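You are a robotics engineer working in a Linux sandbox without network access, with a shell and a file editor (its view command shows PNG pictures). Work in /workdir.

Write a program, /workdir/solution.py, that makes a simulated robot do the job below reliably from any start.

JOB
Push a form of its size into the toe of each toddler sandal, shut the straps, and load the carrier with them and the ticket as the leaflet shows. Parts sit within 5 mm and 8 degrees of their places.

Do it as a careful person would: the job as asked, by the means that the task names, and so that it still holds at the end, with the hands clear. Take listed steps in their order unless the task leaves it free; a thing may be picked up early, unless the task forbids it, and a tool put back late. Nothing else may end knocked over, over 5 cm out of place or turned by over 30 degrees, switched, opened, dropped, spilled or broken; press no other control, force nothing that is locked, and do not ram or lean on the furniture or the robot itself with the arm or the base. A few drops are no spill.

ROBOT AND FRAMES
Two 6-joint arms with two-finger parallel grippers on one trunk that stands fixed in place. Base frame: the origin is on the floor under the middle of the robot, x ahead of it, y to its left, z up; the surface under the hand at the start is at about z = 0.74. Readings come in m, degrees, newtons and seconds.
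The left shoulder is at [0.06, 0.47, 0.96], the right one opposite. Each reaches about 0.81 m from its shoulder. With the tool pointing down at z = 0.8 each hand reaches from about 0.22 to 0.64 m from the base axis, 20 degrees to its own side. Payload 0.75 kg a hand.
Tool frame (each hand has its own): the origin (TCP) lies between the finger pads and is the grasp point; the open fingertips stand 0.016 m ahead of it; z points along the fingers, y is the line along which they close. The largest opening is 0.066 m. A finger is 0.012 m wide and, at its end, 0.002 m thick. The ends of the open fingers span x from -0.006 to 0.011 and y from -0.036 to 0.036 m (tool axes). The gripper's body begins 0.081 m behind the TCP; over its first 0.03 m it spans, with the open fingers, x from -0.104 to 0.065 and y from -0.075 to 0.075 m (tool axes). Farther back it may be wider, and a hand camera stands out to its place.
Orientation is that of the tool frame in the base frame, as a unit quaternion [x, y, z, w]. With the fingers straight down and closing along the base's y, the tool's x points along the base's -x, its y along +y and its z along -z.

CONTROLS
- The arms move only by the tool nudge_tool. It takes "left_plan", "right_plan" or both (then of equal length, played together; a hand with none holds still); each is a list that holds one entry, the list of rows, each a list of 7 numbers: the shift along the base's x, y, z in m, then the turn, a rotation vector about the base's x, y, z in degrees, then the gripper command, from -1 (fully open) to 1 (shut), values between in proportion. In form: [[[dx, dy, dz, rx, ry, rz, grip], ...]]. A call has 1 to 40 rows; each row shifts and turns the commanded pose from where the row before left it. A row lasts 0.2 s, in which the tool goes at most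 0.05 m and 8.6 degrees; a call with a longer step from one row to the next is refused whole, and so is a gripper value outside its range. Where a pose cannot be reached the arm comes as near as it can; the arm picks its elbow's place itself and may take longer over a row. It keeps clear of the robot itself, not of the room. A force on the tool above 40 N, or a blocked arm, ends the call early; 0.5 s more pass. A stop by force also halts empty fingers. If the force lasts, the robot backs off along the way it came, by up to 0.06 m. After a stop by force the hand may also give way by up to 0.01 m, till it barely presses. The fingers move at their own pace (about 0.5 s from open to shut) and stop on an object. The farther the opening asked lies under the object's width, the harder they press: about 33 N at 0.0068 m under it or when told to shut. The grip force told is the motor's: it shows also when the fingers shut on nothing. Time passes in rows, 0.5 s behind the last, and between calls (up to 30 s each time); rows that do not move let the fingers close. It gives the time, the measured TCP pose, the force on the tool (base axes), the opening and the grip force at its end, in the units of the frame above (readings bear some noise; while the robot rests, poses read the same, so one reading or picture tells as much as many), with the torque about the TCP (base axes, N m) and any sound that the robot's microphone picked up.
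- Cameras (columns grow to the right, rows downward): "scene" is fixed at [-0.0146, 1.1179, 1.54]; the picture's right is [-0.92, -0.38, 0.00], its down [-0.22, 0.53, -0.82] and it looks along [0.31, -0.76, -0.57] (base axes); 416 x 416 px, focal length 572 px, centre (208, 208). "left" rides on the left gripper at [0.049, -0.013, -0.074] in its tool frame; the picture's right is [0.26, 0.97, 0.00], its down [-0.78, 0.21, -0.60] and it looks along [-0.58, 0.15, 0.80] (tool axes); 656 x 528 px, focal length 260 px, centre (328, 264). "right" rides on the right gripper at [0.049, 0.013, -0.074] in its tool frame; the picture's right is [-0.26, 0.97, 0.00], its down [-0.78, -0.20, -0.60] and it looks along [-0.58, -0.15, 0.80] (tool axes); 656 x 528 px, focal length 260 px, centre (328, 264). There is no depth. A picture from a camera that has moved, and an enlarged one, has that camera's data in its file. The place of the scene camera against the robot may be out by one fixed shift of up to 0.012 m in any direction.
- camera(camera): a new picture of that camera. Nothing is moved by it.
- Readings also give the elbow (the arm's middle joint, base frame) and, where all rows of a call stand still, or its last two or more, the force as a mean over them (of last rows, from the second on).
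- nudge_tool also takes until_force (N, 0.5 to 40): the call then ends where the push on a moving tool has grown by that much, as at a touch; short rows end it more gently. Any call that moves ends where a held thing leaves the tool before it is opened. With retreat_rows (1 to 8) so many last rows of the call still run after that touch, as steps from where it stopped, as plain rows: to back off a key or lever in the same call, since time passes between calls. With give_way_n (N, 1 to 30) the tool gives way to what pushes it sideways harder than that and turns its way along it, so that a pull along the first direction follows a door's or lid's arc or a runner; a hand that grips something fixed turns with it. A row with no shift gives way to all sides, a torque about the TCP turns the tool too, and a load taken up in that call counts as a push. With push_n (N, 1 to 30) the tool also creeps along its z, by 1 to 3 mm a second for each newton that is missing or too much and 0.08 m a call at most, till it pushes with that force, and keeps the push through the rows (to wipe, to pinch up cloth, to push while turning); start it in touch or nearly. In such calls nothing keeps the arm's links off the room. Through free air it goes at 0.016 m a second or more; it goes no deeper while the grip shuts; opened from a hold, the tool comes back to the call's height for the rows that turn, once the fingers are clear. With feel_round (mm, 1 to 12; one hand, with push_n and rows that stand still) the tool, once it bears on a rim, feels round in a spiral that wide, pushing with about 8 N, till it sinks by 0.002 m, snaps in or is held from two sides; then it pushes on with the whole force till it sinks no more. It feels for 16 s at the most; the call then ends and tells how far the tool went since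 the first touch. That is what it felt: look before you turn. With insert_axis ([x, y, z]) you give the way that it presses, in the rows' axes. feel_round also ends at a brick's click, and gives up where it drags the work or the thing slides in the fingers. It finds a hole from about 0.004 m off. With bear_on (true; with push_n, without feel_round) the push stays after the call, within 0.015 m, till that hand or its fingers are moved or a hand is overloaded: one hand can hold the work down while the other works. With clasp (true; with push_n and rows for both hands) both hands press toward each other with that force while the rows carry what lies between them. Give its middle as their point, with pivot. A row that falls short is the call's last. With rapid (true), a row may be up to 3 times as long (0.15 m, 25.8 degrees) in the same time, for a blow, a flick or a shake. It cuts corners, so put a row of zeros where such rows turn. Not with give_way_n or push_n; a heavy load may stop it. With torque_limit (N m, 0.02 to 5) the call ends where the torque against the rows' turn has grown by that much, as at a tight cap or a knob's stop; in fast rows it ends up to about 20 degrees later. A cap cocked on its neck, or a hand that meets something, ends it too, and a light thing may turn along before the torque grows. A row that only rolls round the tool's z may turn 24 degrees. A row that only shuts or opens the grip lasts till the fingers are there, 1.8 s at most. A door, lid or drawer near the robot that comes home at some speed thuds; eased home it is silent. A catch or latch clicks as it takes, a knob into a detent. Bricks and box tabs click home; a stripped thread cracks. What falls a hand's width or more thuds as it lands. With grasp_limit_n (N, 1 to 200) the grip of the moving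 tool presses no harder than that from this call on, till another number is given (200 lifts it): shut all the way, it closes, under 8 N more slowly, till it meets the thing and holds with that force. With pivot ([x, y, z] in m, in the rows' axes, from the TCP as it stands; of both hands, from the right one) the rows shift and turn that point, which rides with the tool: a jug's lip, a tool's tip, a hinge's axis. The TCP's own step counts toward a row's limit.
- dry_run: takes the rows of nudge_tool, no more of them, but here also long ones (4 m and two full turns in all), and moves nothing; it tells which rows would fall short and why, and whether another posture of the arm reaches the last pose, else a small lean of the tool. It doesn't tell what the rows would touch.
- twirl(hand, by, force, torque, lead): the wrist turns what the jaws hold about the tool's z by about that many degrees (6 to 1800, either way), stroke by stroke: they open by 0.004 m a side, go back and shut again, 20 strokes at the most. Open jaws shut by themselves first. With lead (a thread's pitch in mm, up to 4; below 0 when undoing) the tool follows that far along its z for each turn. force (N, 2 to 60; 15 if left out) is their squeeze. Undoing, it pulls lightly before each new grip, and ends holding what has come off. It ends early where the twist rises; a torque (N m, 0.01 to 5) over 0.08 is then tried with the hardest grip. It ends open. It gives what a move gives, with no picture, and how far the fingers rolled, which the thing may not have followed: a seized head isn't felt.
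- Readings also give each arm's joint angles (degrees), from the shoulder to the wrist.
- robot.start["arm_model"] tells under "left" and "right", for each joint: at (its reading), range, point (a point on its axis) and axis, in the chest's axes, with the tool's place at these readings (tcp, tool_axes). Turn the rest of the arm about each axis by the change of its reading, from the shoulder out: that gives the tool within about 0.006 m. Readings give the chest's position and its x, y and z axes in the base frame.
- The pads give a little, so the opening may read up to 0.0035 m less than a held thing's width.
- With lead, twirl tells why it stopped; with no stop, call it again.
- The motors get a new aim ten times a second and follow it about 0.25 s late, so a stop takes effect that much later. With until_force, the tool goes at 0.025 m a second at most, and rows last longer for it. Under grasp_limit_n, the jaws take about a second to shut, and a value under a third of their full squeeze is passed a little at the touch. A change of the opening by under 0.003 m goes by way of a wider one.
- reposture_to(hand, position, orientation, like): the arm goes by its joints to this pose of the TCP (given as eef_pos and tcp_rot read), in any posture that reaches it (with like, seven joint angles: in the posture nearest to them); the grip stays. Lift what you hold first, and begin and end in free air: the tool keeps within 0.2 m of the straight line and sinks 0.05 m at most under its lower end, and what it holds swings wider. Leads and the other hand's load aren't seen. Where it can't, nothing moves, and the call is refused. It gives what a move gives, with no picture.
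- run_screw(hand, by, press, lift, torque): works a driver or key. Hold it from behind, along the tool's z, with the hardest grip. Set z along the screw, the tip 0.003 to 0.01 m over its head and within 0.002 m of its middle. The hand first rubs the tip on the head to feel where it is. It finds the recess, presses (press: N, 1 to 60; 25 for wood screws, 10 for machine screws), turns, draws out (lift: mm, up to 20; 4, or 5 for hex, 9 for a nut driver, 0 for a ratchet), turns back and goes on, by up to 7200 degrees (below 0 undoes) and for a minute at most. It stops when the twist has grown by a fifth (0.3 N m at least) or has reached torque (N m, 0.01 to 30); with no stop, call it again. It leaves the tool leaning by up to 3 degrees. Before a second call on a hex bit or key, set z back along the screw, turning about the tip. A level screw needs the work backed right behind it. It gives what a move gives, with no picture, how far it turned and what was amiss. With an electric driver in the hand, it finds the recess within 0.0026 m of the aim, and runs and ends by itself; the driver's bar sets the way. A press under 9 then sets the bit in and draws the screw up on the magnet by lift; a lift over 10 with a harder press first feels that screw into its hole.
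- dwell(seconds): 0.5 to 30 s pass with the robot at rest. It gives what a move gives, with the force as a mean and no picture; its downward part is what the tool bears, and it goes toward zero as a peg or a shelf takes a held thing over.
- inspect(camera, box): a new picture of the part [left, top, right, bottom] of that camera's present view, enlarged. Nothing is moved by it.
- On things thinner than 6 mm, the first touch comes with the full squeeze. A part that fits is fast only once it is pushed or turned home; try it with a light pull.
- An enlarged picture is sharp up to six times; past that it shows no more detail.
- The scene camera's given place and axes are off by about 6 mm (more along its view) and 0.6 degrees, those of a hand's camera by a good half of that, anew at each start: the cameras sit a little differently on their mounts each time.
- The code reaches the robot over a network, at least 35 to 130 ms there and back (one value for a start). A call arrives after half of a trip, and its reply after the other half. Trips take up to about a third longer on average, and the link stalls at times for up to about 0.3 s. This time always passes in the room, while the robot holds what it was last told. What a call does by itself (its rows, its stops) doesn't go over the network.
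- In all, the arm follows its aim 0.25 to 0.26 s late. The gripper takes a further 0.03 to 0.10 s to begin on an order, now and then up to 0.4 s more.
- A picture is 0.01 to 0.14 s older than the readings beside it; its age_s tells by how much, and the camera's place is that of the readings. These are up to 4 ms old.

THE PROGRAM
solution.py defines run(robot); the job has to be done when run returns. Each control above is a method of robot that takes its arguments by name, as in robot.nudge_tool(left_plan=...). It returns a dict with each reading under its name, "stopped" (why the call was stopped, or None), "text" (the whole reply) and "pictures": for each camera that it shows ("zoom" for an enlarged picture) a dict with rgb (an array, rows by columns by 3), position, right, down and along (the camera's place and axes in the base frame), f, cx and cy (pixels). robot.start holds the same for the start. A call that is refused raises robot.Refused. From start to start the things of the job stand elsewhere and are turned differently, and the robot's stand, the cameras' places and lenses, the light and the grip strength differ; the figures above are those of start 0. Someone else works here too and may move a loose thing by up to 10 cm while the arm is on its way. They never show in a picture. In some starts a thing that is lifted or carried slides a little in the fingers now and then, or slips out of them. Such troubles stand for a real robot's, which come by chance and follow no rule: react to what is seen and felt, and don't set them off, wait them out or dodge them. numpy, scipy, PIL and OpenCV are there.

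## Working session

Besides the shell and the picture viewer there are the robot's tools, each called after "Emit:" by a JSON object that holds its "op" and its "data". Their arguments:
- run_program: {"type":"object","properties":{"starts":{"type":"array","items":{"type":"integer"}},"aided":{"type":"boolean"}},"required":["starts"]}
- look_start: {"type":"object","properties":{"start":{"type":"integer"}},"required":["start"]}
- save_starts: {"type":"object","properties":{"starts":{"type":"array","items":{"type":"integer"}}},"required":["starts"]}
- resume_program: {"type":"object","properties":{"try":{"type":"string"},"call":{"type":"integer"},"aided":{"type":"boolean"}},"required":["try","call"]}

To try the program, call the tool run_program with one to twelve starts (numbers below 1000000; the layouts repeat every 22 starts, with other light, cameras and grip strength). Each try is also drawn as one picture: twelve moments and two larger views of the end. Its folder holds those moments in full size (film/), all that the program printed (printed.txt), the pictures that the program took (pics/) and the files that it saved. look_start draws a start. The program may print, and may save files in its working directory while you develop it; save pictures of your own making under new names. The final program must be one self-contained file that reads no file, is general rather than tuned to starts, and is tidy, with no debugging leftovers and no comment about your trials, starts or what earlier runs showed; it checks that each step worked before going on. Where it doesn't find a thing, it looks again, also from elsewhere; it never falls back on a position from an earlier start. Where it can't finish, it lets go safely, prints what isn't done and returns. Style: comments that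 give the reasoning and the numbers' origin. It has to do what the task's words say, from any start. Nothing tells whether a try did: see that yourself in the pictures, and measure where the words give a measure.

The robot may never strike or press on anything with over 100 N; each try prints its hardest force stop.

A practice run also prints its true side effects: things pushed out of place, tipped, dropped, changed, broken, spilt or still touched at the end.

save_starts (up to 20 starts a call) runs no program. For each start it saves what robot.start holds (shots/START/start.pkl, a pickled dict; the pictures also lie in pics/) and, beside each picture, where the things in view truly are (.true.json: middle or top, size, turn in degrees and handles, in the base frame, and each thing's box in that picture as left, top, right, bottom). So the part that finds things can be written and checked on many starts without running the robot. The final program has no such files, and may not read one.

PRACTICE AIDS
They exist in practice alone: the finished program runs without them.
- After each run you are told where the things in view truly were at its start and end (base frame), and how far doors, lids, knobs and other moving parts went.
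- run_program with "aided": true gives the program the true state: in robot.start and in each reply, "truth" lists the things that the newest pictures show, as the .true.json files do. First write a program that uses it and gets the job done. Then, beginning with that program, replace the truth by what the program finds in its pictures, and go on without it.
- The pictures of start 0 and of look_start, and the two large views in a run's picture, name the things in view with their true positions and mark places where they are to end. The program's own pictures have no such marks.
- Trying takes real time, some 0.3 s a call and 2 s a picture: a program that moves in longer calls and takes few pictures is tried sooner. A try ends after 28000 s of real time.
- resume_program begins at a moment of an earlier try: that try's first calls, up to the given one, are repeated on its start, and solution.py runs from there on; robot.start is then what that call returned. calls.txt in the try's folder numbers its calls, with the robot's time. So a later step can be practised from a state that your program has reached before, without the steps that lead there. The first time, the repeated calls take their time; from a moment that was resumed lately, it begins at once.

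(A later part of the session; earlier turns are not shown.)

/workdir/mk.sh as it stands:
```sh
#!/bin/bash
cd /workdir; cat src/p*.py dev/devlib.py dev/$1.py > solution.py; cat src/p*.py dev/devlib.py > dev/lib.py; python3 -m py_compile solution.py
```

```bash
cd /workdir; sed -n 250,316p src/p7_plan.py; cat dev/pl1.py; ps -o etime,time,cmd -p 14669; cat tmp/a.txt
```

```text
        points = spread_out(inv(self.carrier.pose) @ poses, sole)
        borne = np.all(np.abs(points) < PLATE_HALF - 0.005, axis=-1)
        for other in self.sandals:
            borne &= ~within(apply(Carrier.pockets[other.size, other.foot], other.parts[0][::2]), points, 0.006)
        reaches = np.where(borne[..., None], sole[:, :2] @ rounded(0, 330, 12, 2).T, 0)
        return reaches.max(axis=1).min(axis=1) > 0.02

    def best_stop(self, thing, picks, goals, limit=np.inf, barred=None):
        """The best place to put a thing down on its way, outside the hull of the `barred` points.

        Returns the whole cost, what each arm and hold costs on the way there, and the pose; None if all are over the limit.
        """
        stops, room = self.stops(thing)
        extra = STOP_COST + thing.haul_cost * np.linalg.norm(stops[:, :3, 3] - thing.pose[:3, 3], axis=1) + (0.04 - room) / 0.03
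        if barred is not None:
            extra[within(barred, spread_out(stops, thing.own_beads[::5, :3]), 0.02).any(axis=1)] = np.inf
        there = self.reach_costs(thing, stops)
        least, best = (picks + there).min(axis=(1, 2)) + (there + goals).min(axis=(1, 2)) + extra, None
        for k in np.argsort(least)[:200]:
            if least[k] >= limit - 0.2:
                break
            there = self.accesses(thing, stops[k], np.isfinite(picks) | np.isfinite(goals))
            if (cost := (picks + there).min() + (there + goals).min() + extra[k]) < limit:
                limit, best = cost, (cost, picks + there, stops[k])
        return best

    def cheapest(self, thing, costs):
        """The arm and the hold with the least of the costs."""
        arm, index = np.unravel_index(costs.argmin(), costs.shape)
        return self.arms[arm], thing.holds[index]

    def transfer(self, thing, goals):
        """How to bring the thing to its use, given what each arm and hold costs there.

        Returns the cost, the arm and the hold to take it with, and where to put it down on the way (or None).
        """
        picks = self.accesses(thing, thing.pose)
        cost, choice, stop = direct = (picks + goals).min(), picks + goals, None
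        if cost > picks.min() + goals.min() + STOP_COST:
            cost, choice, stop = self.best_stop(thing, picks, goals, cost) or direct
        return cost, *self.cheapest(thing, choice), stop

    def insertion(self, arm, form, sandal, hold, limit=15):
        """The cheapest way to bring a held form into the mouth of the toe: (cost, tool poses from the release upward).

        The fingers have to pass between the heel wall's posts and the open strap, which takes the hand
        rolled away from the strap or leaning well back. The form is let go 3 mm above the footbed.
        """
        best = limit, None
        solid = hand(form.width + 2 * MM).joined(form.solid, inv(hold))
        obstacles = self.obstacles(form, near=sandal.pose)
        for roll, pitch in FORM_ATTITUDES:
            R = rot(1, pitch) @ rot(0, -sandal.foot * roll)
            height = FOOTBED * sandal.scale * MM + 3 * MM - solid.lowest(frame(R=R) @ hold)
            releases = np.array([sandal.pose @ frame(((nose - FORM_HALF_LENGTH) * sandal.scale * MM, y * MM, height), R) @ hold
                                 for nose in (34, 37, 40, 43) for y in (0, -1.5, 1.5)])
            if arm.margin(releases[0]) < 0 or BODY.lowest(releases[0]) < TABLE + PLATE_TOP + 5 * MM:
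                continue
            room = solid.room(releases, obstacles, 0.006)
            fuss = abs(roll) / (20 * DEG) + abs(pitch) / (30 * DEG)
            if 2 * risk(room.max()) + fuss > best[0]:
                continue
            way, room = way_out(solid, releases[room.argmax()], obstacles, sandal.pose[:3, :3], 0.054)
            cost = 2 * risk(room) + fuss + strain(arm, way[::3] + [raised(way[-1], 0.02)])
            if cost < best[0]:
                best = cost, way
        return best if best[1] else (np.inf, None)
import sys; sys.path.insert(0,'/workdir/dev'); sys.path.insert(0,'/workdir')
from lib import *
import json,glob,time
class Rb: pass
def mkarm(name,st=8):
    r=Rb(); r.start=pickle.load(open(f'/workdir/shots/{st%22}/start.pkl','rb')); return Arm(r,name)
def layout(st):
    th={}
    for f in glob.glob(f'/workdir/shots/{st}/pics/*.true.json'):
        for t in json.load(open(f))['things']: th[(t['name'],tuple(t['centre']))]=t
    out={}
    for (n,_),t in sorted(th.items()):
        if 'yaw' not in t: continue
        T=flat(t['centre'][0],t['centre'][1],(t['yaw']+90)*DEG)
        if 'toddler sandal' in n and 'strap' not in n: T=T@frame(pos(7*(1 if 'pink' in n else .895),0,0))
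        out.setdefault(n,[]).append(T)
    return out
def world(st):
    Y=layout(st); P=Planner([mkarm('left',st),mkarm('right',st)]); P.carrier.pose=Y['sandal carrier'][0]
    for s in P.sandals: s.pose=Y[f"{'pink' if s.size==24 else 'yellow'} {'left' if s.foot>0 else 'right'} toddler sandal"][0]
    for f,T in zip(P.forms,Y['large toe form']+Y['small toe form']): f.pose=T
    P.stand.pose=Y['lot ticket'][0]; P.ticket.pose=raised(P.stand.pose,.0075)
    P.leaflet_foot=P.carrier.beads[:,0].max()+.015
    P.floor=np.vstack([t.beads[:,:2] for t in [P.carrier]+P.sandals+P.forms if t.pose is not None])
    return P
def carry(P,th,goals):
    out=''
    for _ in range(3):
        c,arm,hold,stop=P.transfer(th,goals); out+=' %s%.1f'%(arm.name[0],c)+('L%d%s'%(round(np.arctan2(hold[0,2],-hold[2,2])/DEG),'t'*int(hold[0,0]>0)) if isinstance(th,Form) else '')
        if stop is None: return out
        out+='>(%.2f %.2f%s)'%(stop[0,3],stop[1,3],'p' if tilt_of(stop)>.1 else 'c'*int(stop[2,3]>.745)); th.pose=stop
    return out+'!!'
def shift(P,f,easy):
    out=''
    c,d=P.best_shift(f,easy)
    if c>easy+3:
        e,*plan=P.draw_plan()
        with P.supposing():
            if e<c: P.move_carrier(plan[-1]); e+=P.best_shift(f,easy)[0]
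        if e<c:
            P.homes.setdefault(P.carrier,P.carrier.pose); P.move_carrier(plan[-1]); out+=' DRAW by %s to %s'%(plan[1].name[7:],ps(plan[-1])[:14]); c,d=P.best_shift(f,easy)
    if d:
        P.homes.setdefault(P.carrier,P.carrier.pose)
        for t in P.in_the_way(P.pushed_pose(d)):
            e,_,_,t.pose=P.aside_plan(t,d); out+=' ASIDE %s %.1f %s'%(t.name,e,ps(t.pose)[:14])
        P.move_carrier(P.pushed_pose(d)); out+=' SHIFT %.0f->%.1f'%(d*1e3,f())
    return out
def ticket(P):
    line='ticket %.1f'%P.ticket_plan()[0]
    for _ in range(2):
        if P.best_shift(P.ticket_cost,4)[0]>9 and (plan:=P.stand_plan()):
            P.homes.setdefault(P.stand,P.stand.pose); line+=' %s -> %s'%(plan[0].name,ps(plan[3])); P.stand.pose=plan[3]; P.ticket.pose=raised(plan[3],.0075)
    line+=shift(P,P.ticket_cost,4); c,a,h,_=P.ticket_plan()
    return line+' => %.1f %s back %.0f'%(c,ps(h),1e3*Job.way_home(P))
if __name__=='__main__':
  for st in map(int,sys.argv[1:]):
    P=world(st); t=time.time()
    for s in P.sandals:
        c0=P.seating_cost(s); line='%2d %s %4.1f'%(st,s.name[7:],c0)
        if c0>3: line+=shift(P,lambda:P.seating_cost(s)+min(P.stuffing_cost(s),25),6)
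        line+=carry(P,s,P.accesses(s,P.carrier.place_of(s))); s.pose=P.carrier.place_of(s); s.strap=s.strap_rest; P.load.append(s)
        line+=' | %.1f'%P.stuffing_cost(s)+shift(P,lambda:P.stuffing_cost(s),6.5)
        F=[f for f in P.forms if f.size==s.size and f not in P.load and f.pose is not None] or [Form(s.size,flat(.33,0,0))]; G=P.insertions(F[0],s)
        f=min(F,key=lambda f:P.transfer(f,G)[0]); line+=' | ins%.1f'%G.min()+carry(P,f,G)
        if f in P.forms: P.forms.remove(f)
        s.form=f.at(frame(mm(-11,-4*s.foot,FOOTBED*s.scale))); line+=shift(P,lambda:P.pushing_cost(s),7)+' push%.1f'%P.pushing_cost(s)
        line+=' strap%.1f'%P.strap_stroke(s)[0]; s.strap=0
        print(line,flush=True)
    print('%2d'%st,ticket(P),'%.0fs'%(time.time()-t),flush=True)
    ELAPSED     TIME CMD
 3 24 L  1.4 r2.8 | 8.8 | ins4.8 r11.7L-20t>(0.41 -0.08p) r5.3L20 push5.0 strap0.2
 3 24 R  3.0 l5.7 | 7879.4 ASIDE sandal 21 R 3.8 (339.3 349.6 7 SHIFT -100->12.6 | ins5.5 l11.0L-30t>(0.40 0.12p) l6.1L15 push6.6 strap0.7
```

```bash
cd /workdir; cat src/p8_cell.py; cat dev/e12.py; cat dev/devlib.py
```

```text
# ---------------------------------------------------------------- looking and getting about

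# Heading, lean and side tilt (degrees, for the left hand) of the calibration views: spread so that every joint differs.
CALIBRATION_VIEWS = [(0, 10, -20), (-90, 10, 10), (170, -30, 0), (90, -10, -25), (-30, -15, 0)]
# Places (x, y, lean) for the left hand. The fingers hide much of the lower half of the picture, so it
# takes three lookouts to see one half of the table; the other three are for a second look.
LOOKOUTS = [(0.42, 0.09, 14), (0.32, 0.24, 2), (0.42, 0.38, 14)]
OTHER_LOOKOUTS = [(0.47, 0.22, 25), (0.36, 0.5, 8), (0.28, 0.06, 0)]
SIDE_BY_SIDE = [(0.53, -0.37, -0.77), (0.53, 0.37, -0.77)]      # lines of sight: 35 degrees to each side, 50 down
PARKED = (0.28, 0.46, 0)
SEEN, CONFIRMED = 0.75, 0.45    # scores of refine() for a thing about, and just, where it is expected


def high_pose(arm, x, y, lean):
    return frame((x, y * arm.side, TABLE + 0.35), pointing(0, lean * DEG))


class Cell(Planner):
    """The two arms with their cameras, and what they have seen."""

    def __init__(self, robot):
        super().__init__([Arm(robot, "left"), Arm(robot, "right")])
        self.robot, self.active = robot, None
        self.held, self.hold = None, None       # what the active hand holds, and the tool's pose in that thing's frame

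    def look(self, arm, target=None, radius=None):
        """A picture of the hand's whole view, or of `radius` round the target."""
        if target is None:
            return View(arm, self.robot.camera(camera=arm.name)["pictures"][arm.name], True)
        wide = self.robot.start["pictures"][arm.name]
        size = np.array(wide["rgb"].shape[1::-1])
        local = apply(inv(arm.camera_pose(arm.joints)), target)
        half = size / 2 * np.clip(1.15 * radius / local[2] * wide["f"] / (size[1] / 2), 1 / 6, 1)
        centre = np.clip(local[:2] / local[2] * wide["f"] + (wide["cx"], wide["cy"]), half, size - half)
        corners = [int(value) for value in np.r_[centre - half, centre + half]]
        return View(arm, self.robot.inspect(camera=arm.name, box=corners)["pictures"]["zoom"], False)

    def travel(self, arm, goal):
        """Bring the hand to the goal. One arm works at a time; the other waits at its own side."""
        if self.active not in (None, arm):
            self.park()
        self.active = arm
        if self.held:
            path = self.carrying_route(arm, self.held, self.hold, goal)
        else:
            path = self.route(arm, hand(arm.opening), arm.goal, goal, self.obstacles(), CLEAR_HEIGHT, 0.02)
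        if not path:
            raise Failed(f"there is no free way for the {arm.name} arm")
        arm.follow(path)

    def park(self):
        if self.active:
            self.travel(self.active, high_pose(self.active, *PARKED))
            self.active = None

    def open_up(self, arm):
        """Lift the empty hand clear of everything and open it fully, which frees the camera's view."""
        if arm is self.active and hand(FULL_OPENING).lowest(arm.goal) < TABLE + CLEAR_HEIGHT:
            arm.move(*self.overhead(arm, hand(FULL_OPENING), arm.goal, CLEAR_HEIGHT))
        if arm.grip > -1:
            arm.set_opening(FULL_OPENING, grasp_limit_n=200)

    def look_round(self, arm, target, directions, radius=None):
        """Pictures of the target, taken as nearly along the directions as the arm can."""
        self.open_up(arm)
        poses, sights = (np.concatenate(found) for found in zip(*(self.viewpoints(arm, target, far) for far in (0.24, 0.29, 0.36))))
        if not len(poses):
            raise Failed(f"the {arm.name} hand finds no place to look from")
        costs, views = 4 * np.linalg.norm(poses[:, :3, 3] - target, axis=1), []
        for direction in directions:
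            way = np.abs(arm.solve(poses) - arm.wanted).max(axis=1)
            best = np.argmin(costs + np.arccos(np.clip(sights @ unit(direction), -1, 1)) + 0.15 * way)
            self.travel(arm, poses[best])
            views.append(self.look(arm, *((target, radius) if radius else ())))
            costs += np.maximum(30 * DEG - np.arccos(np.clip(sights @ sights[best], -1, 1)), 0) * 2       # the next from elsewhere
        return views

    def in_front(self, thing):
        """The parts of the things that may hide this one. The ticket stands above all but the block that holds it."""
        if thing is self.ticket:
            return Holder().at(thing.pose).placed
        return [part for other in self.things if other not in (thing, self.carrier) and gap(other.pose, thing.pose)[0] < thing.radius + 0.15
                for part in other.placed]

    # -- calibration

    def first_sighting(self, arm):
        for place in [LOOKOUTS[0], (0.42, 0.02, 22), (0.36, 0.02, 5), (0.45, 0.2, 20)]:
            arm.swing(high_pose(arm, *place))
            view = self.look(arm)
            carrier = rough_carrier_pose(view)
            if carrier is None:
                continue
            if self.carrier.pose is not None and abs(wrap(yaw_of(carrier) - yaw_of(self.carrier.pose))) > np.pi / 2:
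                carrier = carrier @ HALF_TURN
            fit = fit_plate(view, carrier, (25, 12, 6, 3, 2))
            if fit:
                return view, carrier, fit
        raise Failed("the carrier is not to be seen")

    def calibrate(self):
        """The hands lie degrees off their readings. The carrier's outline, seen from all round, tells by how much."""
        sightings, places, views = [], [], []
        for arm in self.arms:
            arm.errors[:] = 0
            arm.set_opening(FULL_OPENING)
            arm.swing(high_pose(arm, *PARKED))
        for arm in self.arms:
            view, carrier, fit = self.first_sighting(arm)
            places = places or [carrier]
            sightings.append((arm, view.joints, 0, *fit))
            misfit, used = adjust(self.arms, sightings, places), 0
            for heading, lean, side in CALIBRATION_VIEWS:
                self.carrier.pose = places[0]
                self.leaflet_foot = self.carrier.beads[:, 0].max() + 0.015
                wish = frame(R=pointing(heading * arm.side * DEG, lean * DEG, side * arm.side * DEG))
                options = [(gap(T, wish)[1] + 2 * aside, T) for aside in (0, 0.06, 0.12) for T in self.viewpoints(
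                    arm, places[0][:3, 3] + (0, aside * arm.side, 0), 0.3, (heading + np.arange(-40, 41, 20)) * arm.side)[0]]
                if not options:
                    continue
                arm.swing(min(options, key=lambda option: option[0])[1])
                close = self.look(arm)
                fit = fit_plate(close, places[0], (30, 15, 8, 4, 2))
                if fit:
                    views.append(close)
                    sightings.append((arm, close.joints, 0, *fit))
                    misfit, used = adjust(self.arms, sightings, places), used + 1
            arm.swing(high_pose(arm, *PARKED))
            if used < 4 or misfit.max() > 4:
                raise Failed("the views of the carrier do not agree")
        # The plate's outline is the same either way round; the white ticket holder tells which it is.
        rim = self.carrier.at(np.eye(4)).holder_beads[:, :3]
        for view in views:
            view.pose = view.arm.camera_pose(view.joints)
        self.carrier.pose = max(places[0], places[0] @ HALF_TURN,
                                key=lambda T: is_table(self.carrier.at(T).colours_in(views, rim)).mean())

    # -- finding things

    def track_carrier(self, views, reaches=(8, 4, 2)):
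        """Follow the carrier, and its load with it, to where the views show it."""
        carrier, fits = self.carrier, []
        views = sorted(views, key=lambda view: -shown(view, carrier))[:3]
        for slack in 0, 0.03, 0.12:
            with self.supposing():
                if slack:
                    guesses = [carrier.at(carrier.pose @ frame(R=rot(2, turn * slack))) for turn in np.linspace(-6, 6, 21)]
                    self.move_carrier(search(views, guesses, slack)[0][1].pose)
                for rounds in (14, 8, 4), reaches:       # the load, which hides part of the plate, moves along in between
                    pose, share, length = fit_outline(views, carrier, rounds, hiding=self.in_front(carrier))
                    self.move_carrier(pose)
            fits.append((share * (length > 0.25), pose))
            if fits[-1][0] > 0.75:      # its long sides alone, which fit anywhere along it, give up to 0.6
                break
        share, pose = max(fits, key=lambda fit: fit[0])
        if share < 0.45:
            raise Failed("the carrier is not where it was")
        self.move_carrier(pose)

    def candidates(self, kinds, place, views):
        """What may stand at the place, by the three best views of it: (score, thing), the best first."""
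        guess = kinds[0].at(flat(*place, 0, self.support(place) + kinds[0].rest))
        views = best_views(views, guess)[:3]
        options = identify(views, kinds, guess.pose) if views else []
        for _, thing in list(options):
            if isinstance(thing, Form) and tilt_of(thing.pose) < DEG and gap(self.laid(thing).pose, thing.pose)[0] > MM:
                options.append(refine(views, self.laid(refine(views, self.laid(thing))[1])))
        return sorted(options, key=lambda option: -option[0])

    def find(self, wanted, views):
        """Give each of the wanted things, which are alike in colour, its place; None where there is none for it.

        Returns the places that deserve a closer look.
        """
        kinds, places, spots = list({thing.name: thing for thing in wanted}.values()), [], []
        loaded = [apply(sandal.pose, sandal.parts[0]) for sandal in self.sandals
                  if sandal in self.load or sandal.form and sandal.pose is not None and sandal not in wanted]
        for view in views:
            for place in blobs(view, kinds[0]):
                if all(np.linalg.norm(place - other) > 0.03 for other in places) and not any(within(sole, place, 0) for sole in loaded):
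                    places.append(place)
        found = [self.candidates(kinds, place, views) for place in places]
        for options in sorted(filter(None, found), key=lambda options: -options[0][0]):
            if all(gap(options[0][1].pose, other[0][1].pose)[0] > 0.04 for other in spots):
                spots.append(options)
        best = [[max((option for option in options if option[1].name == thing.name), key=lambda option: option[0], default=(0, thing))
                 for options in spots] for thing in wanted]
        enough, farthest = kinds[0].found, self.leaflet_foot + kinds[0].beyond
        scores = np.array([[score and score - 5 * max(seen.pose[0, 3] - farthest, 0) for score, seen in row] for row in best])
        for thing in wanted:
            thing.pose = None
        for row, column in zip(*linear_sum_assignment(scores, maximize=True)):
            if scores[row, column] > enough:
                wanted[row].pose = best[row][column][1].pose
        lacking = any(thing.pose is None for thing in wanted)
        return [apply(seen.pose, seen.middle) for (score, seen), *_ in spots if seen.pose[0, 3] < farthest + 0.1
                and (lacking and 0.4 < score < enough + 0.15 or score > enough and tilt_of(seen.pose) > 40 * DEG)][:3]

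    def nearest_arm(self, point):
        return min(self.arms, key=lambda arm: np.linalg.norm(arm.shoulder - point) - 0.12 * (arm is self.active))

    def check_carrier(self, arm):
        views = self.look_round(arm, self.carrier.pose[:3, 3], [(0.3, 0, -1)])
        self.track_carrier(views)
        return views

    def check_load(self, views):
        """Strike from the load what the views do not show in its place."""
        for thing in list(self.load):
            if near := best_views(views, thing)[:2]:
                score, seen = refine(near, thing, hiding=self.in_front(thing))
                if score < CONFIRMED or gap(seen.pose, thing.pose)[0] > 0.008:
                    self.load.remove(thing)

    def survey(self):
        """Look over the whole table and find all that is not in its place on the carrier."""
        groups, views = [self.sandals[:2], self.sandals[2:], self.forms, [self.ticket]], []
        for lookouts in LOOKOUTS, OTHER_LOOKOUTS:
            for arm in sorted(self.arms, key=lambda arm: arm is not self.active):
                self.open_up(arm)
                for place in lookouts:
                    self.travel(arm, high_pose(arm, *place))
                    views.append(self.look(arm))
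            if lookouts is LOOKOUTS:
                self.track_carrier(views, (14, 8))
                self.check_load(views + self.check_carrier(self.nearest_arm(self.carrier.pose[:3, 3])))
                groups = [[thing for thing in group if thing not in self.load] for group in groups]
            for group in filter(None, groups):
                if doubtful := self.find(group, views):
                    for place in doubtful:
                        with contextlib.suppress(Failed):
                            views += self.look_round(self.nearest_arm(place), place, SIDE_BY_SIDE, group[0].radius + 0.05)
                    self.find(group, views)
            groups = [group for group in groups if any(thing.pose is None for thing in group)]
            if not groups:
                break
        if self.ticket.pose is not None and self.support(self.ticket.pose[:3, 3]) == TABLE:
            self.stand.pose = raised(self.ticket.pose, -Ticket.rest)
        if self.floor is None:
            self.floor = np.vstack([thing.beads for thing in self.things if thing not in (self.stand, self.ticket)])
RESUME=None
MOST_TRIES=5
def run(robot):
    robot=Counting(robot); t=time.process_time(); j=None
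    try:
        if RESUME:
            j,_=restore(robot,*RESUME)
        else:
            j=Job(robot)
            j.begin()
            for th in j.things: note(th.name,ps(th.pose))
        j.work()
        j.finish()
    except Exception as e: print('FAILED',repr(e)); note(traceback.format_exc())
    finally: print('calls',robot.n,'pics',len(LOG),'cpu %.0f'%(time.process_time()-t)); save(errors=[a.errors for a in j.arms],carrier=j.carrier.pose)


import pickle,os,time,traceback,sys
np.set_printoptions(precision=4,suppress=True,linewidth=160)
LOG=[]; LAGS=[]; OUT=[]; ROBOT=[None]
def ps(T): return 'None' if T is None else '(%.1f %.1f %.1f | y%.1f p%.1f r%.1f)'%(*(T[:3,3]*1e3),*Rotation.from_matrix(T[:3,:3]).as_euler('ZYX',degrees=True))
def pos(x,y,z): return np.array([x,y,z])*MM
def note(*a):
    if ROBOT[0]: OUT.append('%4d/%3d '%(ROBOT[0].n,len(LOG)-1)+' '.join(map(str,a)))
def callers(k,n=2,skip=('traced','<listcomp>','<genexpr>','look','look_round','vinit')):
    f=sys._getframe(k); out=[]
    while f and len(out)<n:
        if f.f_code.co_name not in skip: out.append(f.f_code.co_name)
        f=f.f_back
    return '<'.join(out)
_vinit=View.__init__
def vinit(self,arm,picture,wide):
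    _vinit(self,arm,picture,wide)
    if getattr(arm.robot,'counting',0):
        pic=dict(picture); pic['rgb']=cv2.imencode('.png',picture['rgb'])[1]
        self.log=dict(tag=callers(2),n=arm.robot.n,arm=arm.name,pic=pic,joints=self.joints,opening=arm.opening,pose=self.pose,errors=arm.errors.copy(),mount=arm.mount,shoulder=arm.shoulder,truth=arm.robot.truth,wide=wide,white=np.median(arm.whites,axis=0)); LOG.append(self.log)
View.__init__=vinit
_fit=fit_outline
def fit_outline(views,thing,reaches,freedom=ON_TABLE,about=None,hiding=()):
    pose=thing.pose; r=_fit(views,thing,reaches,freedom,about,hiding); c=callers(2)
    if ROBOT[0] and not c.startswith('identify') and 'refine' not in callers(2,1,()):
        note('   fit',c,thing.name,'d',ps(inv(pose)@r[0]),'share %.2f len %.2f'%r[1:])
        for v in views: v.log.setdefault('ov',[]).extend(apply(r[0],p) for p in thing.parts); v.log.setdefault('fits',[]).append((thing.name,pose,r,hiding,freedom,about,len(LOG)-1,c))
    return r
_refine=refine; _last=[]
def refine(views,thing,freedom=ON_TABLE,about=None,hiding=()):
    r=_refine(views,thing,freedom,about,hiding); _last.append((r[0],r[1].pose,hiding)); return r
_sight=Job.sight
def sight(self,thing,views,freedom=ON_TABLE):
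    p0=thing.pose; _last.clear()
    try: return _sight(self,thing,views,freedom)
    finally:
        if ROBOT[0] and _last:
            sc,p,hiding=max(_last,key=lambda e:e[0]); c=callers(2,1); note('   sight',c,thing.name,'d',ps(inv(p0)@p),'score',*['%.2f'%e[0] for e in _last])
            for v in views: v.log.setdefault('ov',[]).extend(apply(p,q) for q in thing.parts); v.log.setdefault('fits',[]).append((thing.name,p0,(p,sc,0),hiding,freedom,None,len(LOG)-1,c))
Job.sight=sight
def save(**kw):
    pickle.dump(dict(log=LOG,lags=LAGS,**kw),open('log.pkl','wb')); open('trace.txt','w').write('\n'.join(OUT)+'\n')
class Counting:
    counting=1
    def __init__(s,robot,n=0): s.__dict__.update(r=robot,n=n,start=robot.start,Refused=robot.Refused,truth=None); ROBOT[0]=s
    def __getattr__(s,k):
        if k.startswith('__'): raise AttributeError(k)
        f=getattr(s.r,k)
        def g(*a,**kw):
            s.n+=1; r=f(*a,**kw)
            if r.get('pictures'): s.truth=r.get('truth')
            for l in r['text'].split('\n'):
                if 'heard' in l or 'out of reach' in l: note('   SOUND',l[:180])
            if r.get('stopped'): note('   STOP',r['stopped'])
            return r
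        return g
def brief(x):
    if isinstance(x,(Thing,Arm)): return x.name
    if isinstance(x,np.ndarray): return ps(x) if x.shape==(4,4) else str((x*1e3).round()) if x.size<4 else '..'
    if isinstance(x,(float,np.floating)): return '%.4f'%x
    if isinstance(x,(list,tuple)): return '[%s]'%','.join(map(brief,x)) if len(x)<5 else '..'
    return str(x)[:20]
def trace(cls,name,result=False):
    f=getattr(cls,name)
    def traced(self,*a,**kw):
        if not result: note(name,*map(brief,a))
        r=f(self,*a,**kw)
        if result: note(' ',name,brief(a[0]) if a else '','->',brief(r))
        return r
    traced.__name__=name; setattr(cls,name,traced)
for _n in 'survey seat insert_form push_form shove straighten shut_strap load_ticket clear move_stand slot_in draw_carrier pick put_down push_carrier recover'.split(): trace(Job,_n)
_sf=Job.sight_form
def sight_form(self,s,form):
    try: return _sf(self,s,form)
    finally:
        if len(_last)>2:
            sc,p,hiding=max(_last[2:],key=lambda e:e[0]); T=[t for t in self.robot.truth or [] if 'toe form' in t['name'] and np.linalg.norm(np.subtract(t['centre'],s.pose[:3,3]))<.08]
            S=[t for t in self.robot.truth or [] if t['name'].endswith('toddler sandal') and np.linalg.norm(np.subtract(t['centre'],s.pose[:3,3]))<.05]
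            tr=''
            if T and S: d=rot(2,-(S[0]['yaw']+90)*DEG)@np.subtract(T[0]['centre'],S[0]['centre'])*1e3; tr='true (%.1f %.1f %.1f) y%d tilt %d'%(d[0]-7*s.scale,d[1],d[2],(T[0]['yaw']-S[0]['yaw']+180)%360-180,T[0]['tilt'])
            note('   form',ps(inv(s.pose)@p),'score',*['%.2f'%e[0] for e in _last[2:]],tr)
            for l in LOG[-2:]: l.setdefault('ov',[]).extend(apply(p,q) for q in form.parts); l.setdefault('fits',[]).append((form.name,p,(p,sc,0),hiding,ON_TABLE,None,len(LOG)-1,'form'))
Job.sight_form=sight_form
for _n in 'is_seated'.split(): trace(Job,_n,True)
_follow=Arm.follow
def follow(self,path,free=True,band=1.0):
    trim=0.; q0=self.joints.copy(); _follow(self,path,free,band); d=difference(self.pose,self.goal)
    LAGS.append(dict(n=self.robot.n,arm=self.name,tag=callers(3,2),q0=q0,path=np.array(path),q=self.joints.copy(),slack=self.slack.copy(),free=free,trim=trim,d=d,stick=self.stick.copy(),op=self.opening,grip=self.grip,lead=self.lead(self.wanted)+trim,command=self.command))
    if np.linalg.norm(d[:3])>.003 or not(free or np.any(trim)): note('   lag',callers(3,2),(d[:3]*1e3).round(1),(d[3:]/DEG).round(1),'op',self.opening)
Arm.follow=follow
_chk=Job.check_grip
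def check_grip(self,arm): note('   grip',arm.opening); _chk(self,arm)
Job.check_grip=check_grip
_seated=Job.is_seated
def is_seated(self,s,v): note('   off',ps(inv(self.carrier.place_of(s))@s.pose)); return _seated(self,s,v)
Job.is_seated=is_seated
_sa=Sandal.strap_angle
def strap_angle(self,views):
    a=_sa(self,views)
    if ROBOT[0]: note('   strap %.0f'%(a/DEG),[t['now'] for t in ROBOT[0].truth or [] if 'strap' in t['name'] and ('left' in t['name'])==(self.foot>0) and ('pink' in t['name'])==(self.size==24)])
    return a
Sandal.strap_angle=strap_angle
class _P(pickle.Pickler):
    def persistent_id(s,o):
        if isinstance(o,Counting): return 'robot'
        if (isinstance(o,type) or callable(o)) and globals().get(getattr(o,'__name__',None)) is o and getattr(o,'__module__',0)==Arm.__module__: return 'c:'+o.__name__
def checkpoint(robot,state,tag=''):
    for a in state[0].arms: a.reply={k:v for k,v in a.reply.items() if k!='pictures'}
    with open(f'ck{robot.n}.pkl','wb') as f: _P(f).dump((robot.start,state))
    note('CHECKPOINT',robot.n,tag)
def restore(robot,run,n):
    class U(pickle.Unpickler):
        def persistent_load(s,k): return robot if k=='robot' else globals()[k[2:]]
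    robot.n=n; robot.start,state=U(open(f'/workdir/runs/{run}/ck{n}.pkl','rb')).load(); return state
def true_form(j,arm,s,tag):
    j.look(arm); tr=j.robot.truth or []
    T=sorted([t for t in tr if 'toe form' in t['name']],key=lambda t:np.linalg.norm(np.subtract(t['centre'],s.pose[:3,3])))
    S=[t for t in tr if t['name'].endswith('toddler sandal') and np.linalg.norm(np.subtract(t['centre'],s.pose[:3,3]))<.05]
    if T and S:
        d=rot(2,-(S[0]['yaw']+90)*DEG)@np.subtract(T[0]['centre'],S[0]['centre'])*1e3
        note('   TRUE',tag,'(%.1f %.1f %.1f) y%d tilt %d'%(d[0]-7*s.scale,d[1],d[2],T[0]['yaw']-S[0]['yaw'],T[0]['tilt']),'tool',ps(inv(s.pose)@arm.pose),'op',arm.opening)
_attempt=Job.attempt; FAILS=[0]
def attempt(self,aim,*a):
    if FAILS[0]>7: raise RuntimeError('too many failures')
    checkpoint(self.robot,(self,0),aim); return _attempt(self,aim,*a)
Job.attempt=attempt
import builtins
def print(*a,**k):
    if ROBOT[0] and str(a[0]).startswith(('Trying','Looking')): FAILS[0]+=1; note('FAIL',*a); (sys.exc_info()[0] is not Failed) and note(traceback.format_exc()); a=(ROBOT[0].n,*a)
    builtins.print(*a,**k)
_cl=Job.check_load
def check_load(self,views):
    _last.clear(); L=list(self.load); _cl(self,views)
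    if L: note('   load',[t.name for t in L if t not in self.load],*['%.2f'%e[0] for e in _last],'of',len(L))
Job.check_load=check_load
_find=Job.find
def find(self,wanted,views):
    r=_find(self,wanted,views)
    if r or any(t.pose is None for t in wanted): note('   find',[(t.name,t.pose is not None) for t in wanted],'doubt',brief(r))
    return r
Job.find=find
_cr=Job.carrying_route
def carrying_route(self,arm,thing,hold,goal):
    t=time.process_time(); p=_cr(self,arm,thing,hold,goal)
    if p: h=thing.solid.lowest(np.array([arm.tool_pose(q) for q in p])@inv(hold))-TABLE; note('   carry',len(p),(h[::4]*1e3).round().astype(int),'cpu %.1f'%(time.process_time()-t))
    return p
Job.carrying_route=carrying_route
```

```bash
cd /workdir; ./mk.sh e12; sleep 45; cat tmp/a.txt; pgrep -af pl1.py
```

```text
 3 24 L  1.4 r2.8 | 8.8 | ins4.8 r11.7L-20t>(0.41 -0.08p) r5.3L20 push5.0 strap0.2
 3 24 R  3.0 l5.7 | 7879.4 ASIDE sandal 21 R 3.8 (339.3 349.6 7 SHIFT -100->12.6 | ins5.5 l11.0L-30t>(0.40 0.12p) l6.1L15 push6.6 strap0.7
 3 21 L  0.7 r5.4>(0.32 0.13) l1.0 | 12.1 SHIFT -25->9.8 | ins7.2 l14.4L-30t>(0.41 0.03p) l9.5L10t push4.2 strap0.0
```

```bash
cd /workdir; cat src/p6_things.py
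```

```text
# ---------------------------------------------------------------- room to move

TIP_EDGE = mm((-4, 0, 16), (8, 0, 16))


class Solid:
    """A union of convex parts, kept as their face planes."""

    def __init__(self, parts=()):
        self.corners, self.faces = np.vstack([np.zeros((0, 3)), *parts]), []
        for part in parts:
            planes = ConvexHull(part).equations
            alike = np.triu(planes[:, :3] @ planes[:, :3].T > 0.997, 1).any(axis=0)
            self.faces.append(planes[~alike].astype(np.float32))

    def joined(self, other, pose):
        both = Solid()
        both.corners = np.vstack([self.corners, apply(pose, other.corners)])
        both.faces = self.faces + [(planes @ inv(pose)).astype(np.float32) for planes in other.faces]
        return both

    def lowest(self, poses):
        poses = np.asarray(poses)
        return (poses[..., 2, :3] @ self.corners.T).min(axis=-1) + poses[..., 2, 3]

    def room(self, poses, beads, enough=0.03):
        """At each pose, the distance to the nearest of the beads (x, y, z, radius), up to `enough`."""
        shape, poses = np.shape(poses)[:-2], np.reshape(poses, (-1, 4, 4))
        room = np.full(len(poses), enough)
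        low, high = self.corners.min(axis=0) - enough, self.corners.max(axis=0) + enough
        for first in range(0, len(poses), 50):
            some = poses[first:first + 50]
            local = ((beads[:, :3] - some[:, None, :3, 3]) @ some[:, :3, :3]).astype(np.float32)
            which, bead = np.nonzero(np.all((local > low) & (local < high), axis=-1))
            points = np.vstack([local[which, bead].T, np.ones(len(bead), np.float32)])
            distances = np.min([(planes @ points).max(axis=0) for planes in self.faces], axis=0)
            np.minimum.at(room, first + which, distances - beads[bead, 3])
        return room.reshape(shape)


@functools.lru_cache(None)
def hand_solid(opening_mm):
    fingers = finger_parts(opening_mm * MM)
    return Solid([piece for finger in fingers for piece in (finger[:8], finger[4:])] + HAND_BODY)


def hand(opening):
    return hand_solid(round(opening / MM))


BODY = Solid(HAND_BODY)


def beads(line, radius, step):
    """Balls (x, y, z, radius) strung along a polyline."""
    points = resample(np.asarray(line, float), step, closed=False)
    return np.c_[points, np.full(len(points), radius)]


def ring(half_x, half_y, z):
    return [(x * half_x, y * half_y, z) for x, y in [(1, 1), (-1, 1), (-1, -1), (1, -1), (1, 1)]]


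def tips_at(point, R):
    """The tool's pose with the lower corner of the fingertips' edge at the point; near upright, its middle."""
    share = np.clip(0.5 - 3 * R[2, 0], 0, 1)
    return frame(point - R @ (TIP_EDGE[0] + share * (TIP_EDGE[1] - TIP_EDGE[0])), R)


def leaning(lean, turned):
    """The tips swung toward +x by `lean`, with the hand's camera facing +x or, if `turned`, -x."""
    return pointing(np.pi, -lean) if turned else pointing(0, lean)


def awkwardness(lean, turned):
    """A hand is best tilted some 20 degrees with its camera underneath: the long bracket is then out of the way."""
    return abs((-lean if turned else lean) - 20 * DEG) / (40 * DEG)


# ---------------------------------------------------------------- things

class Thing:
    """Something on the table: its outline, beads that fill it for clearances, and the holds it offers.

    A hold is a tool pose in the thing's frame. `colours` tests for the thing and for its background.
    `pale` and `deep` are points that look whitish and that do not; they tell its two ends apart.
    """
    name, pose, parts, own_beads, colours, pale, deep = "", None, (), None, None, None, None
    holds, hold_costs = None, None
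    play = np.r_[3 * MM, 1 * MM, 3 * MM, 0.06, 0.15, 0.1]       # how it may shift and turn between the pads (tool axes)
    rest = 0.0      # the height of its origin above what it stands on
    stances = [np.eye(4)]       # the ways in which it may stand
    haul_cost = 1   # of carrying it a metre to a stop
    reaches = 9, 6, 4, 2        # how far (mm) its edges are sought in the rounds of a fit
    found = 0.85    # a score of identify(); things score above 1, and patches of like colour mostly under 0.75
    beyond = 0.0    # how far it may stand past the leaflet's foot; the spare forms lie back there

    def offer(self, holds):
        """Of these (hold, cost), keep those in which the hand's body is well off the table."""
        self.holds, self.hold_costs = map(np.array, zip(*(entry for entry in holds if BODY.lowest(entry[0]) > 8 * MM)))

    @property
    def beads(self):
        return np.c_[apply(self.pose, self.own_beads[:, :3]), self.own_beads[:, 3]]

    @property
    def outlines(self):
        """Sets of convex parts whose silhouettes show, each with the tests for the colours inside and outside."""
        return [(self.parts, self.colours)]

    @property
    def bulk(self):
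        return self.parts

    @property
    def placed(self):
        return [apply(self.pose, part) for part in self.bulk]

    @property
    def middle(self):
        corners = np.vstack(self.parts)
        return (corners.min(axis=0) + corners.max(axis=0)) / 2

    @property
    def radius(self):
        return np.linalg.norm(np.vstack(self.bulk) - self.middle, axis=1).max()

    def solid(self):
        return Solid(self.bulk)

    def squeeze(self, hold):
        return self.grip_force

    def tire_of(self, hold):
        """A hold is only needed again if it has failed, so the next try should lean toward another."""
        self.hold_costs = self.hold_costs + 0.7 * np.all(self.holds == hold, axis=(1, 2))

    def colours_in(self, views, points):
        return np.vstack([view.colours_at(apply(self.pose, points)) for view in views])

    def evidence(self, views):
        """What speaks for this pose besides the silhouette."""
        if self.pale is None:
            return 0
        pale, deep = (self.colours_in(views, points).min(axis=1) for points in (self.pale, self.deep))
        return 0.4 * (pale.mean() - deep.mean()) if len(pale) and len(deep) else 0

    def at(self, pose):
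        moved = copy.copy(self)
        moved.pose = pose
        return moved


WALL_PINCHES = [(2.62, 15), (1.7, 33)]     # places along COLLAR, and the angle at which the wall lies between the pads


class Sandal(Thing):
    approach_opening, grip_force, held_opening = 0.026, 200, (0.002, 0.009)
    play = np.r_[2 * MM, 1 * MM, 2 * MM, 0.02, 0.04, 0.06]

    def __init__(self, size, foot, pose=None):
        self.size, self.foot, self.pose, self.scale = size, foot, pose, SCALE[size]
        self.name = f"sandal {size} {'L' if foot > 0 else 'R'}"
        self.parts, self.strap = sandal_parts(size, foot), STRAP_OPEN
        # On the carrier, the open strap of a right sandal leans on the left one.
        self.strap_rest, self.strap_stop = (STRAP_OPEN, 125 * DEG) if foot > 0 else (92 * DEG, 96 * DEG)
        self.form = None                            # the form in it, with its pose in the sandal's frame
        self.stuffed = self.latched = False         # whether its form is known to be home, and its strap to have caught
        self.colours = SANDAL_COLOUR[size], is_ground
        collar = COLLAR(np.linspace(-3, 3, 25))
        seam = at_height(collar * (1.113, 0.98, 1) + (4.1, 0, 0), 16.6)
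        arch = rounded(0, 180, 25, 3.65, 2.2)
        lines = [beads(collar, 3, 4), beads([collar[0], seam[0]], 3, 3), beads([collar[-1], seam[-1]], 3, 3),
                 beads((2 * collar + seam) / 3, 1.5, 7), beads((collar + 2 * seam) / 3, 1.5, 7),
                 beads([(-80, 0, 36), (-92, 0, 43)], 6, 5),                                     # pull tab
                 *[beads([(0, y, 19), (18, y, 19)], 2.5, 4) for y in (-35, 35)],                # hinge and catch
                 beads(np.c_[np.full(25, VAMP_EDGE + 1), arch * (34, 37.5) + (0, 13.6)], 1.7, 3)]
        self.pale = collar * self.scale * MM
        self.deep = np.vstack([box((-40, -20, 0), (-12, 12), [FOOTBED]), box((62, 68), (-12, 0, 12), [32])]) * self.scale * MM
        sole, toe = self.parts[:2]
        self.piping = [(self.pale[k:k + 3, None] + 3 * self.scale * MM * BALL).reshape(-1, 3) for k in range(0, 24, 2)]
        self.piping += strips(toe.reshape(-1, 13, 3), 2)
        self.body_beads = np.vstack([np.vstack(lines) * self.scale * MM,
                                     np.c_[np.vstack([sole[30:90], toe[:-13:2]]), np.zeros(132)]])
        # One finger inside the heel wall and one outside, 16 mm down from its edge: a thin wall between
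        # flat pads can take the full squeeze, and neither strap nor toe is covered.
        # The pads' middle is 2 mm toward the camera. With the camera behind the heel, it sees more of the sandal.
        holds = []
        for (place, heading), side, lean, turned in itertools.product(WALL_PINCHES, (1, -1), np.arange(-50, 51, 10) * DEG, (0, 1)):
            pinched = frame(COLLAR(-side * place) * self.scale * MM - mm(0, 0, 8), rot(2, side * heading * DEG) @ leaning(lean, turned))
            holds.append((pinched @ frame(mm(-2, 0, -7)), awkwardness(lean, turned) + 1.5 * (place < 2) + 2 * turned))
        self.offer(holds)

    @property
    def own_beads(self):
        line = strap_points(self.size, self.foot, self.strap, np.vstack([STRAP_LINE, STRAP_TAB]))
        return np.vstack([self.body_beads] + [beads(line + mm(x * self.scale, 0, 0), 1.5 * MM, 4 * MM) for x in (-9.5, 0, 9.5)])

    @property
    def form_home(self):
        return self.pose @ frame(mm(FORM_HOME, 0, FOOTBED) * self.scale)

    @property
    def form_errors(self):
        """How far its form is short of home, off its axis, and turned."""
        x, y, _ = self.form.pose[:3, 3]
        return FORM_HOME * self.scale * MM - x, abs(y), abs(yaw_of(self.form.pose))

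    @property
    def outlines(self):
        """The yellow pair's cream piping hardly shows against the table, but well against the inside."""
        return super().outlines + [(self.piping, (is_pale, is_deep))] * (self.size == 21)

    @property
    def bulk(self):
        return self.parts + strap_parts(self.size, self.foot, self.strap)

    def strap_angle(self, views):
        """How far the strap is open, to about 6 degrees. In red light it is bright, but for a stripe along its outside."""
        line = resample(STRAP_LINE[2:], 3, closed=False)

        def score(angle):
            middle = strap_points(self.size, self.foot, angle, line)
            outward = np.cross(np.gradient(middle, axis=0), (self.foot, 0, 0))
            total = 0
            for view in views:
                outside = np.sum((apply(inv(self.pose), view.pose[:3, 3]) - middle) * outward, axis=1) > 0
                across = np.array([(-8.5, 8.5, -13.5, 0 if facing else 13.5) for facing in outside]) * self.scale * MM
                pixels = view.project(apply(self.pose, middle[:, None] + across[..., None] * (1, 0, 0)))
                seen = lookup(view.fingers, pixels.reshape(-1, 2)).reshape(-1, 4).max(axis=1) == 0
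                total += np.nansum(sample(view.image, pixels)[seen, :, 0].clip(0.4, 0.8) @ (1, 1, -1, -1))
            return total

        return max(np.arange(0, self.strap_stop + DEG, 2 * DEG), key=score)


class Form(Thing):
    colours, haul_cost = (is_black, is_not_black), 12

    def __init__(self, size, pose=None):
        self.size, self.pose, self.scale, self.name = size, pose, SCALE[size], f"form {size}"
        shell = form_shell(size)
        self.parts, self.width = strips(shell, 2), 0.0516 * self.scale
        self.solid = Solid([shell.reshape(-1, 3)])
        self.rim = resample(np.r_[shell[:, 0], shell[::-1, -1]], 2 * MM, closed=False)
        self.approach_opening = self.width + 0.013
        self.held_opening = 0.7 * self.width, self.width + 0.002
        self.pale = box((-34, -31, -28), (-3, 0, 3), [33]) * self.scale * MM        # the size label
        self.deep = box((22, 26, 30), (-4, 0, 4), [14]) * self.scale * MM
        arches = [beads(shell[-3] + share * (shell[-1] - shell[-3]), 0, 2.5 * MM) for share in (0.6, 0.75, 0.88, 1)]
        self.own_beads = np.vstack([np.c_[self.solid.corners, np.zeros(len(self.solid.corners))], *arches])
        # Across the widest place. On the table the tips end just above the rim, on walls that slope by 27 degrees;
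        # friction alone keeps the form in, and only if the hand leans so that the pads' corners bite.
        # Propped up, it lets them reach past the rim, which is a firm hold.
        leans = [(2, lean, max(30 - abs(lean), 0) / 8) for lean in range(-45, 46, 5) if abs(lean) >= 15]
        leans += [(-4.5, lean, 0) for lean in range(-45, 21, 5)]
        self.offer((tips_at(mm(-4 * self.scale, 0, z), leaning(lean * DEG, turned)), awkwardness(lean * DEG, turned) + doubt)
                   for z, lean, doubt in leans for turned in (0, 1) if awkwardness(lean * DEG, turned) < 1.05)

    @property
    def outlines(self):
        return [(self.parts, (is_glossy_black, is_not_black))] + Label(self.size).outlines

    def allow_for_falls(self):
        """It stands on its rim, but after a fall it may also rest on its open rear or on its back."""
        turns = [frame(R=rot(1, -angle * DEG)) for angle in (0, 64, 195)]
        self.stances = [raised(turn, -self.solid.lowest(turn)) for turn in turns]

    @staticmethod
    def is_firm(hold):
        return apply(hold, TIP_EDGE)[:, 2].min() < 0

    def squeeze(self, hold):
        """On the sloping walls, a hard squeeze would shoot the form out of the fingers."""
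        return 15 if self.is_firm(hold) else 8


class Label(Thing):
    """The size label on a form's lip, in the form's frame. It is all that shows well of a form in the toe."""
    name, colours, reaches = "label", (is_pale, is_glossy_black), (2, 1, 0.7)

    def __init__(self, size):
        self.parts = [FORM_LABEL * SCALE[size] * MM]


class Ticket(Thing):
    """The origin is at the middle of the lower edge, x square to the card. Both faces are printed alike."""
    name, approach_opening, grip_force, held_opening = "ticket", FULL_OPENING, 12, (0.038, 0.056)
    parts, rest = [box((-1, 1), (-27, 27), (0, 75)) * MM], 0.0075      # in its stand
    own_beads = np.vstack([beads([(0, -26, z), (0, 26, z)], 1, 6) for z in np.linspace(1, 74, 12)]) * MM
    found, beyond = 0.6, 0.2        # from afar its white print pales the orange; but nothing else has that colour

    def __init__(self, pose=None):
        self.pose, self.colours = pose, (is_orange, is_not_orange)
        # By the side edges: only so can the hand lie back toward its shoulder, which the far stand needs.
        # Where it has to come at a skew, it reaches as far past the middle as the farther edge lies.
        # At a skew of 25 degrees, the squeeze turns the card out of the fingers.
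        self.offer((frame(mm(0, 0, z), pointing((face + skew) * DEG, lean * DEG)) @ frame(mm(0, 0, max(27 * np.sin(abs(skew) * DEG) - 3, 0))),
                    (skew / 10) ** 2 + abs(lean - 40) / 40 + (z - 62) / 10)
                   for face in (0, 180) for skew in range(-15, 16, 5) for lean in range(10, 71, 5) for z in (62, 69))
        self.over_sandals = self.holds[:, 2, 2] < -np.cos(47 * DEG)     # the holds that keep the hand above a loaded carrier

    def evidence(self, views):
        """Blue shows round its foot: the stand, or the carrier."""
        colours = self.colours_in(views, box((-20, 20), (-35, 35), [0]) * MM)
        return 0.5 * is_plate(colours).mean() - 0.1 if len(colours) else 0


class Stand(Thing):
    name, approach_opening, grip_force, held_opening = "ticket stand", 0.02, 200, (-0.001, 0.004)
    colours = is_plate, is_table
    parts = [box((-25, 25), (-40, 40), (0, 8)) * MM, box((-9, 9), (-32, 32), (0, 24)) * MM]
    own_beads = np.vstack([beads(ring(25, 40, 8), 0, 7), beads(ring(9, 32, 24), 0, 7)]) * MM

    def __init__(self):
        # The block is too low for a far reach, so it is slid along by the ticket in it, pinched from either edge.
        self.offer((tips_at(mm(0, -end * 12, z), pointing(end * np.pi / 2, lean * DEG)), abs(lean - 40) / 40 + z / 50)
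                   for end in (1, -1) for z in (48, 58, 66) for lean in range(30, 71, 5))


SLOT_DEPTH = 0.016      # of the ticket's stand and of its holder


class Holder(Thing):
    """The white block on the carrier that takes the ticket; the origin is at the bottom of its slot."""
    name, colours, parts = "ticket holder", (is_grey, is_plate), [box((-9, 9), (-32, 32), (0, 16)) * MM]


class Carrier(Thing):
    name, colours = "carrier", (is_plate, is_bare)
    # Where the sandals' origins and the ticket's lower edge belong, measured in calibrated close-ups.
    pockets = {(24, 1): frame(mm(-12, 157.5, 7)), (24, -1): frame(mm(-12, 45.5, 7)),
               (21, 1): frame(mm(-20.2, -58, 7)), (21, -1): frame(mm(-20.2, -158.5, 7))}
    slot = frame(mm(90.1, -108.1, 12))
    parts = [np.vstack([at_height(plate_outline()[0][::2], z) for z in (0, PLATE_TOP)]), apply(slot, Holder.parts[0])]
    own_beads = np.vstack([beads(ring(108, 210, 12), 0, 7), beads(ring(9, 32, 16) + slot[:3, 3] / MM, 0, 5)]) * MM

    @property
    def holder_beads(self):
        return self.beads[self.own_beads[:, 2] > PLATE_TOP + MM]

    def place_of(self, sandal):
        return self.pose @ self.pockets[sandal.size, sandal.foot]


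# ---------------------------------------------------------------- finding things

class Patch:
    """What a view shows round a point, redrawn as a map on the level plane through it."""

    def __init__(self, view, centre, cells, cell, hiding):
        self.eye, self.level, self.cell = view.pose[:3, 3], centre[2], cell
        self.size, self.corner = np.array([cells, cells]), centre[:2] - cells * cell / 2
        x, y = np.meshgrid(*(self.corner[:, None] + (np.arange(cells) + 0.5) * cell))
        pixels = view.project(np.dstack([x, y, np.full_like(x, self.level)]))
        self.seen = lookup(view.fingers, pixels.reshape(-1, 2)).reshape(cells, cells) + covered(self, hiding) == 0
        self.colours = np.nan_to_num(sample(view.image, pixels))

    def project(self, points):
        rays = points - self.eye
        return (self.eye[:2] + rays[:, :2] * (self.level - self.eye[2]) / np.minimum(rays[:, 2:], -0.01) - self.corner) / self.cell


def search(views, guesses, slack, hiding=()):
    """Slide the silhouette of each guess (a thing at a pose; all about one place) over the views, by up to `slack`.

    Returns each guess's best (score, thing), the best first. A silhouette that is full of the thing's
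    colour in all views, with none of it round about, scores 1.
    """
    first = guesses[0]
    cell, centre = first.radius / 30, apply(first.pose, first.middle)
    border = int(slack / cell) + 1
    patches = [Patch(view, centre, 90 + 2 * border, cell, hiding) for view in views]
    maps = [[(test(patch.colours) & patch.seen).astype(np.float32) for test in first.colours] for patch in patches]
    found = []
    for thing in guesses:
        scores, shown, parts = 0, 0, thing.placed
        for patch, (own, ground) in zip(patches, maps):
            inside = covered(patch, parts)[border:-border, border:-border].astype(np.float32)
            around = cv2.dilate(inside, np.ones((11, 11), np.uint8)) - inside
            inside, around = inside / max(inside.sum(), 1), around / max(around.sum(), 1)
            scores += cv2.matchTemplate(own - ground / 2, inside, cv2.TM_CCORR) - cv2.matchTemplate(own, around, cv2.TM_CCORR)
            shown += np.sum(inside * patch.seen[border:-border, border:-border])
        _, score, _, at = cv2.minMaxLoc(scores / max(shown, 0.4))
        thing = thing.at(shifted(thing.pose, np.r_[np.subtract(at, border) * cell, 0]))
        found.append((score + thing.evidence(views), thing))
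    return sorted(found, key=lambda entry: -entry[0])


def shown(view, thing):
    """The share of the thing that is in the picture and not behind the fingers."""
    return np.mean(lookup(view.fingers, view.project(thing.beads[:, :3])) == 0)


def best_views(views, thing):
    """Those of the views that show most of the thing, the fullest and nearest first."""
    return sorted((view for view in views if shown(view, thing) > 0.5), key=lambda view: gap(view.pose, thing.pose)[0] - shown(view, thing))


def blobs(view, thing):
    """Where on the table there are patches of the thing's colour that are about as large as it."""
    mask = (thing.colours[0](cv2.GaussianBlur(view.image, (0, 0), 1)) & (view.fingers == 0)).astype(np.uint8)
    _, _, stats, centres = cv2.connectedComponentsWithStats(cv2.morphologyEx(mask, cv2.MORPH_CLOSE, np.ones((5, 5), np.uint8)))
    radius = thing.radius
    for area, place in zip(stats[1:, cv2.CC_STAT_AREA], view.on_plane(centres[1:], TABLE + thing.rest + thing.middle[2])):
        span = radius * view.focal / apply(inv(view.pose), place)[2]
        around = view.colours_at(at_height(place[:2] + (radius + 0.02) * rounded(0, 345, 24, 2), TABLE))
        # Only within the arms' reach, and not on the floor or on the robot's own platform.
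        if (0.15 < area / span ** 2 < 5 and 0.2 < place[0] < 0.85 and abs(place[1]) < 0.7
                and np.sum(is_table(around) | is_plate(around)) > len(around) / 4):
            yield place[:2]


def refine(views, thing, freedom=ON_TABLE, about=None, hiding=()):
    """Fit the thing to the views, and score the fit by area and edges: (score, thing)."""
    pose, share, _ = fit_outline(views, thing, thing.reaches, freedom, about, hiding)
    return search(views, [thing.at(pose)], 0, hiding)[0][0] + share / 2, thing.at(pose)


def identify(views, kinds, pose, turns=24):
    """Which of the kinds stands with its middle near the pose's origin, and how: the best few (score, thing)."""
    guesses = [thing.at(pose @ frame(R=rot(2, 2 * np.pi * k / turns)) @ shifted(stance, -apply(stance, thing.middle) * (1, 1, 0)))
               for thing in kinds for stance in thing.stances for k in range(turns)]
    distinct = []
    for score, thing in search(views, guesses, 0.03):
        if score > 0.3 and all(thing.name != other.name or gap(thing.pose, other.pose)[1] > 40 * DEG for other in distinct):
            distinct.append(thing)
    return [refine(views, thing) for thing in distinct[:2 + 2 * len(kinds[0].stances)]]
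```

```bash
cd /workdir; sleep 50; cat tmp/a.txt; pkill -f pl1.py
```

```text
 3 24 L  1.4 r2.8 | 8.8 | ins4.8 r11.7L-20t>(0.41 -0.08p) r5.3L20 push5.0 strap0.2
 3 24 R  3.0 l5.7 | 7879.4 ASIDE sandal 21 R 3.8 (339.3 349.6 7 SHIFT -100->12.6 | ins5.5 l11.0L-30t>(0.40 0.12p) l6.1L15 push6.6 strap0.7
 3 21 L  0.7 r5.4>(0.32 0.13) l1.0 | 12.1 SHIFT -25->9.8 | ins7.2 l14.4L-30t>(0.41 0.03p) l9.5L10t push4.2 strap0.0
 3 21 R  0.3 l0.5 | 10.9 | ins9.1 r17.4L-30t>(0.41 -0.04p) l10.0L5t push3.6 strap0.0
 3 ticket inf SHIFT 165->1.0 => 1.0 (0.0 0.0 62.0 | y180.0 p40.0 r180.0) back -40 224s
```

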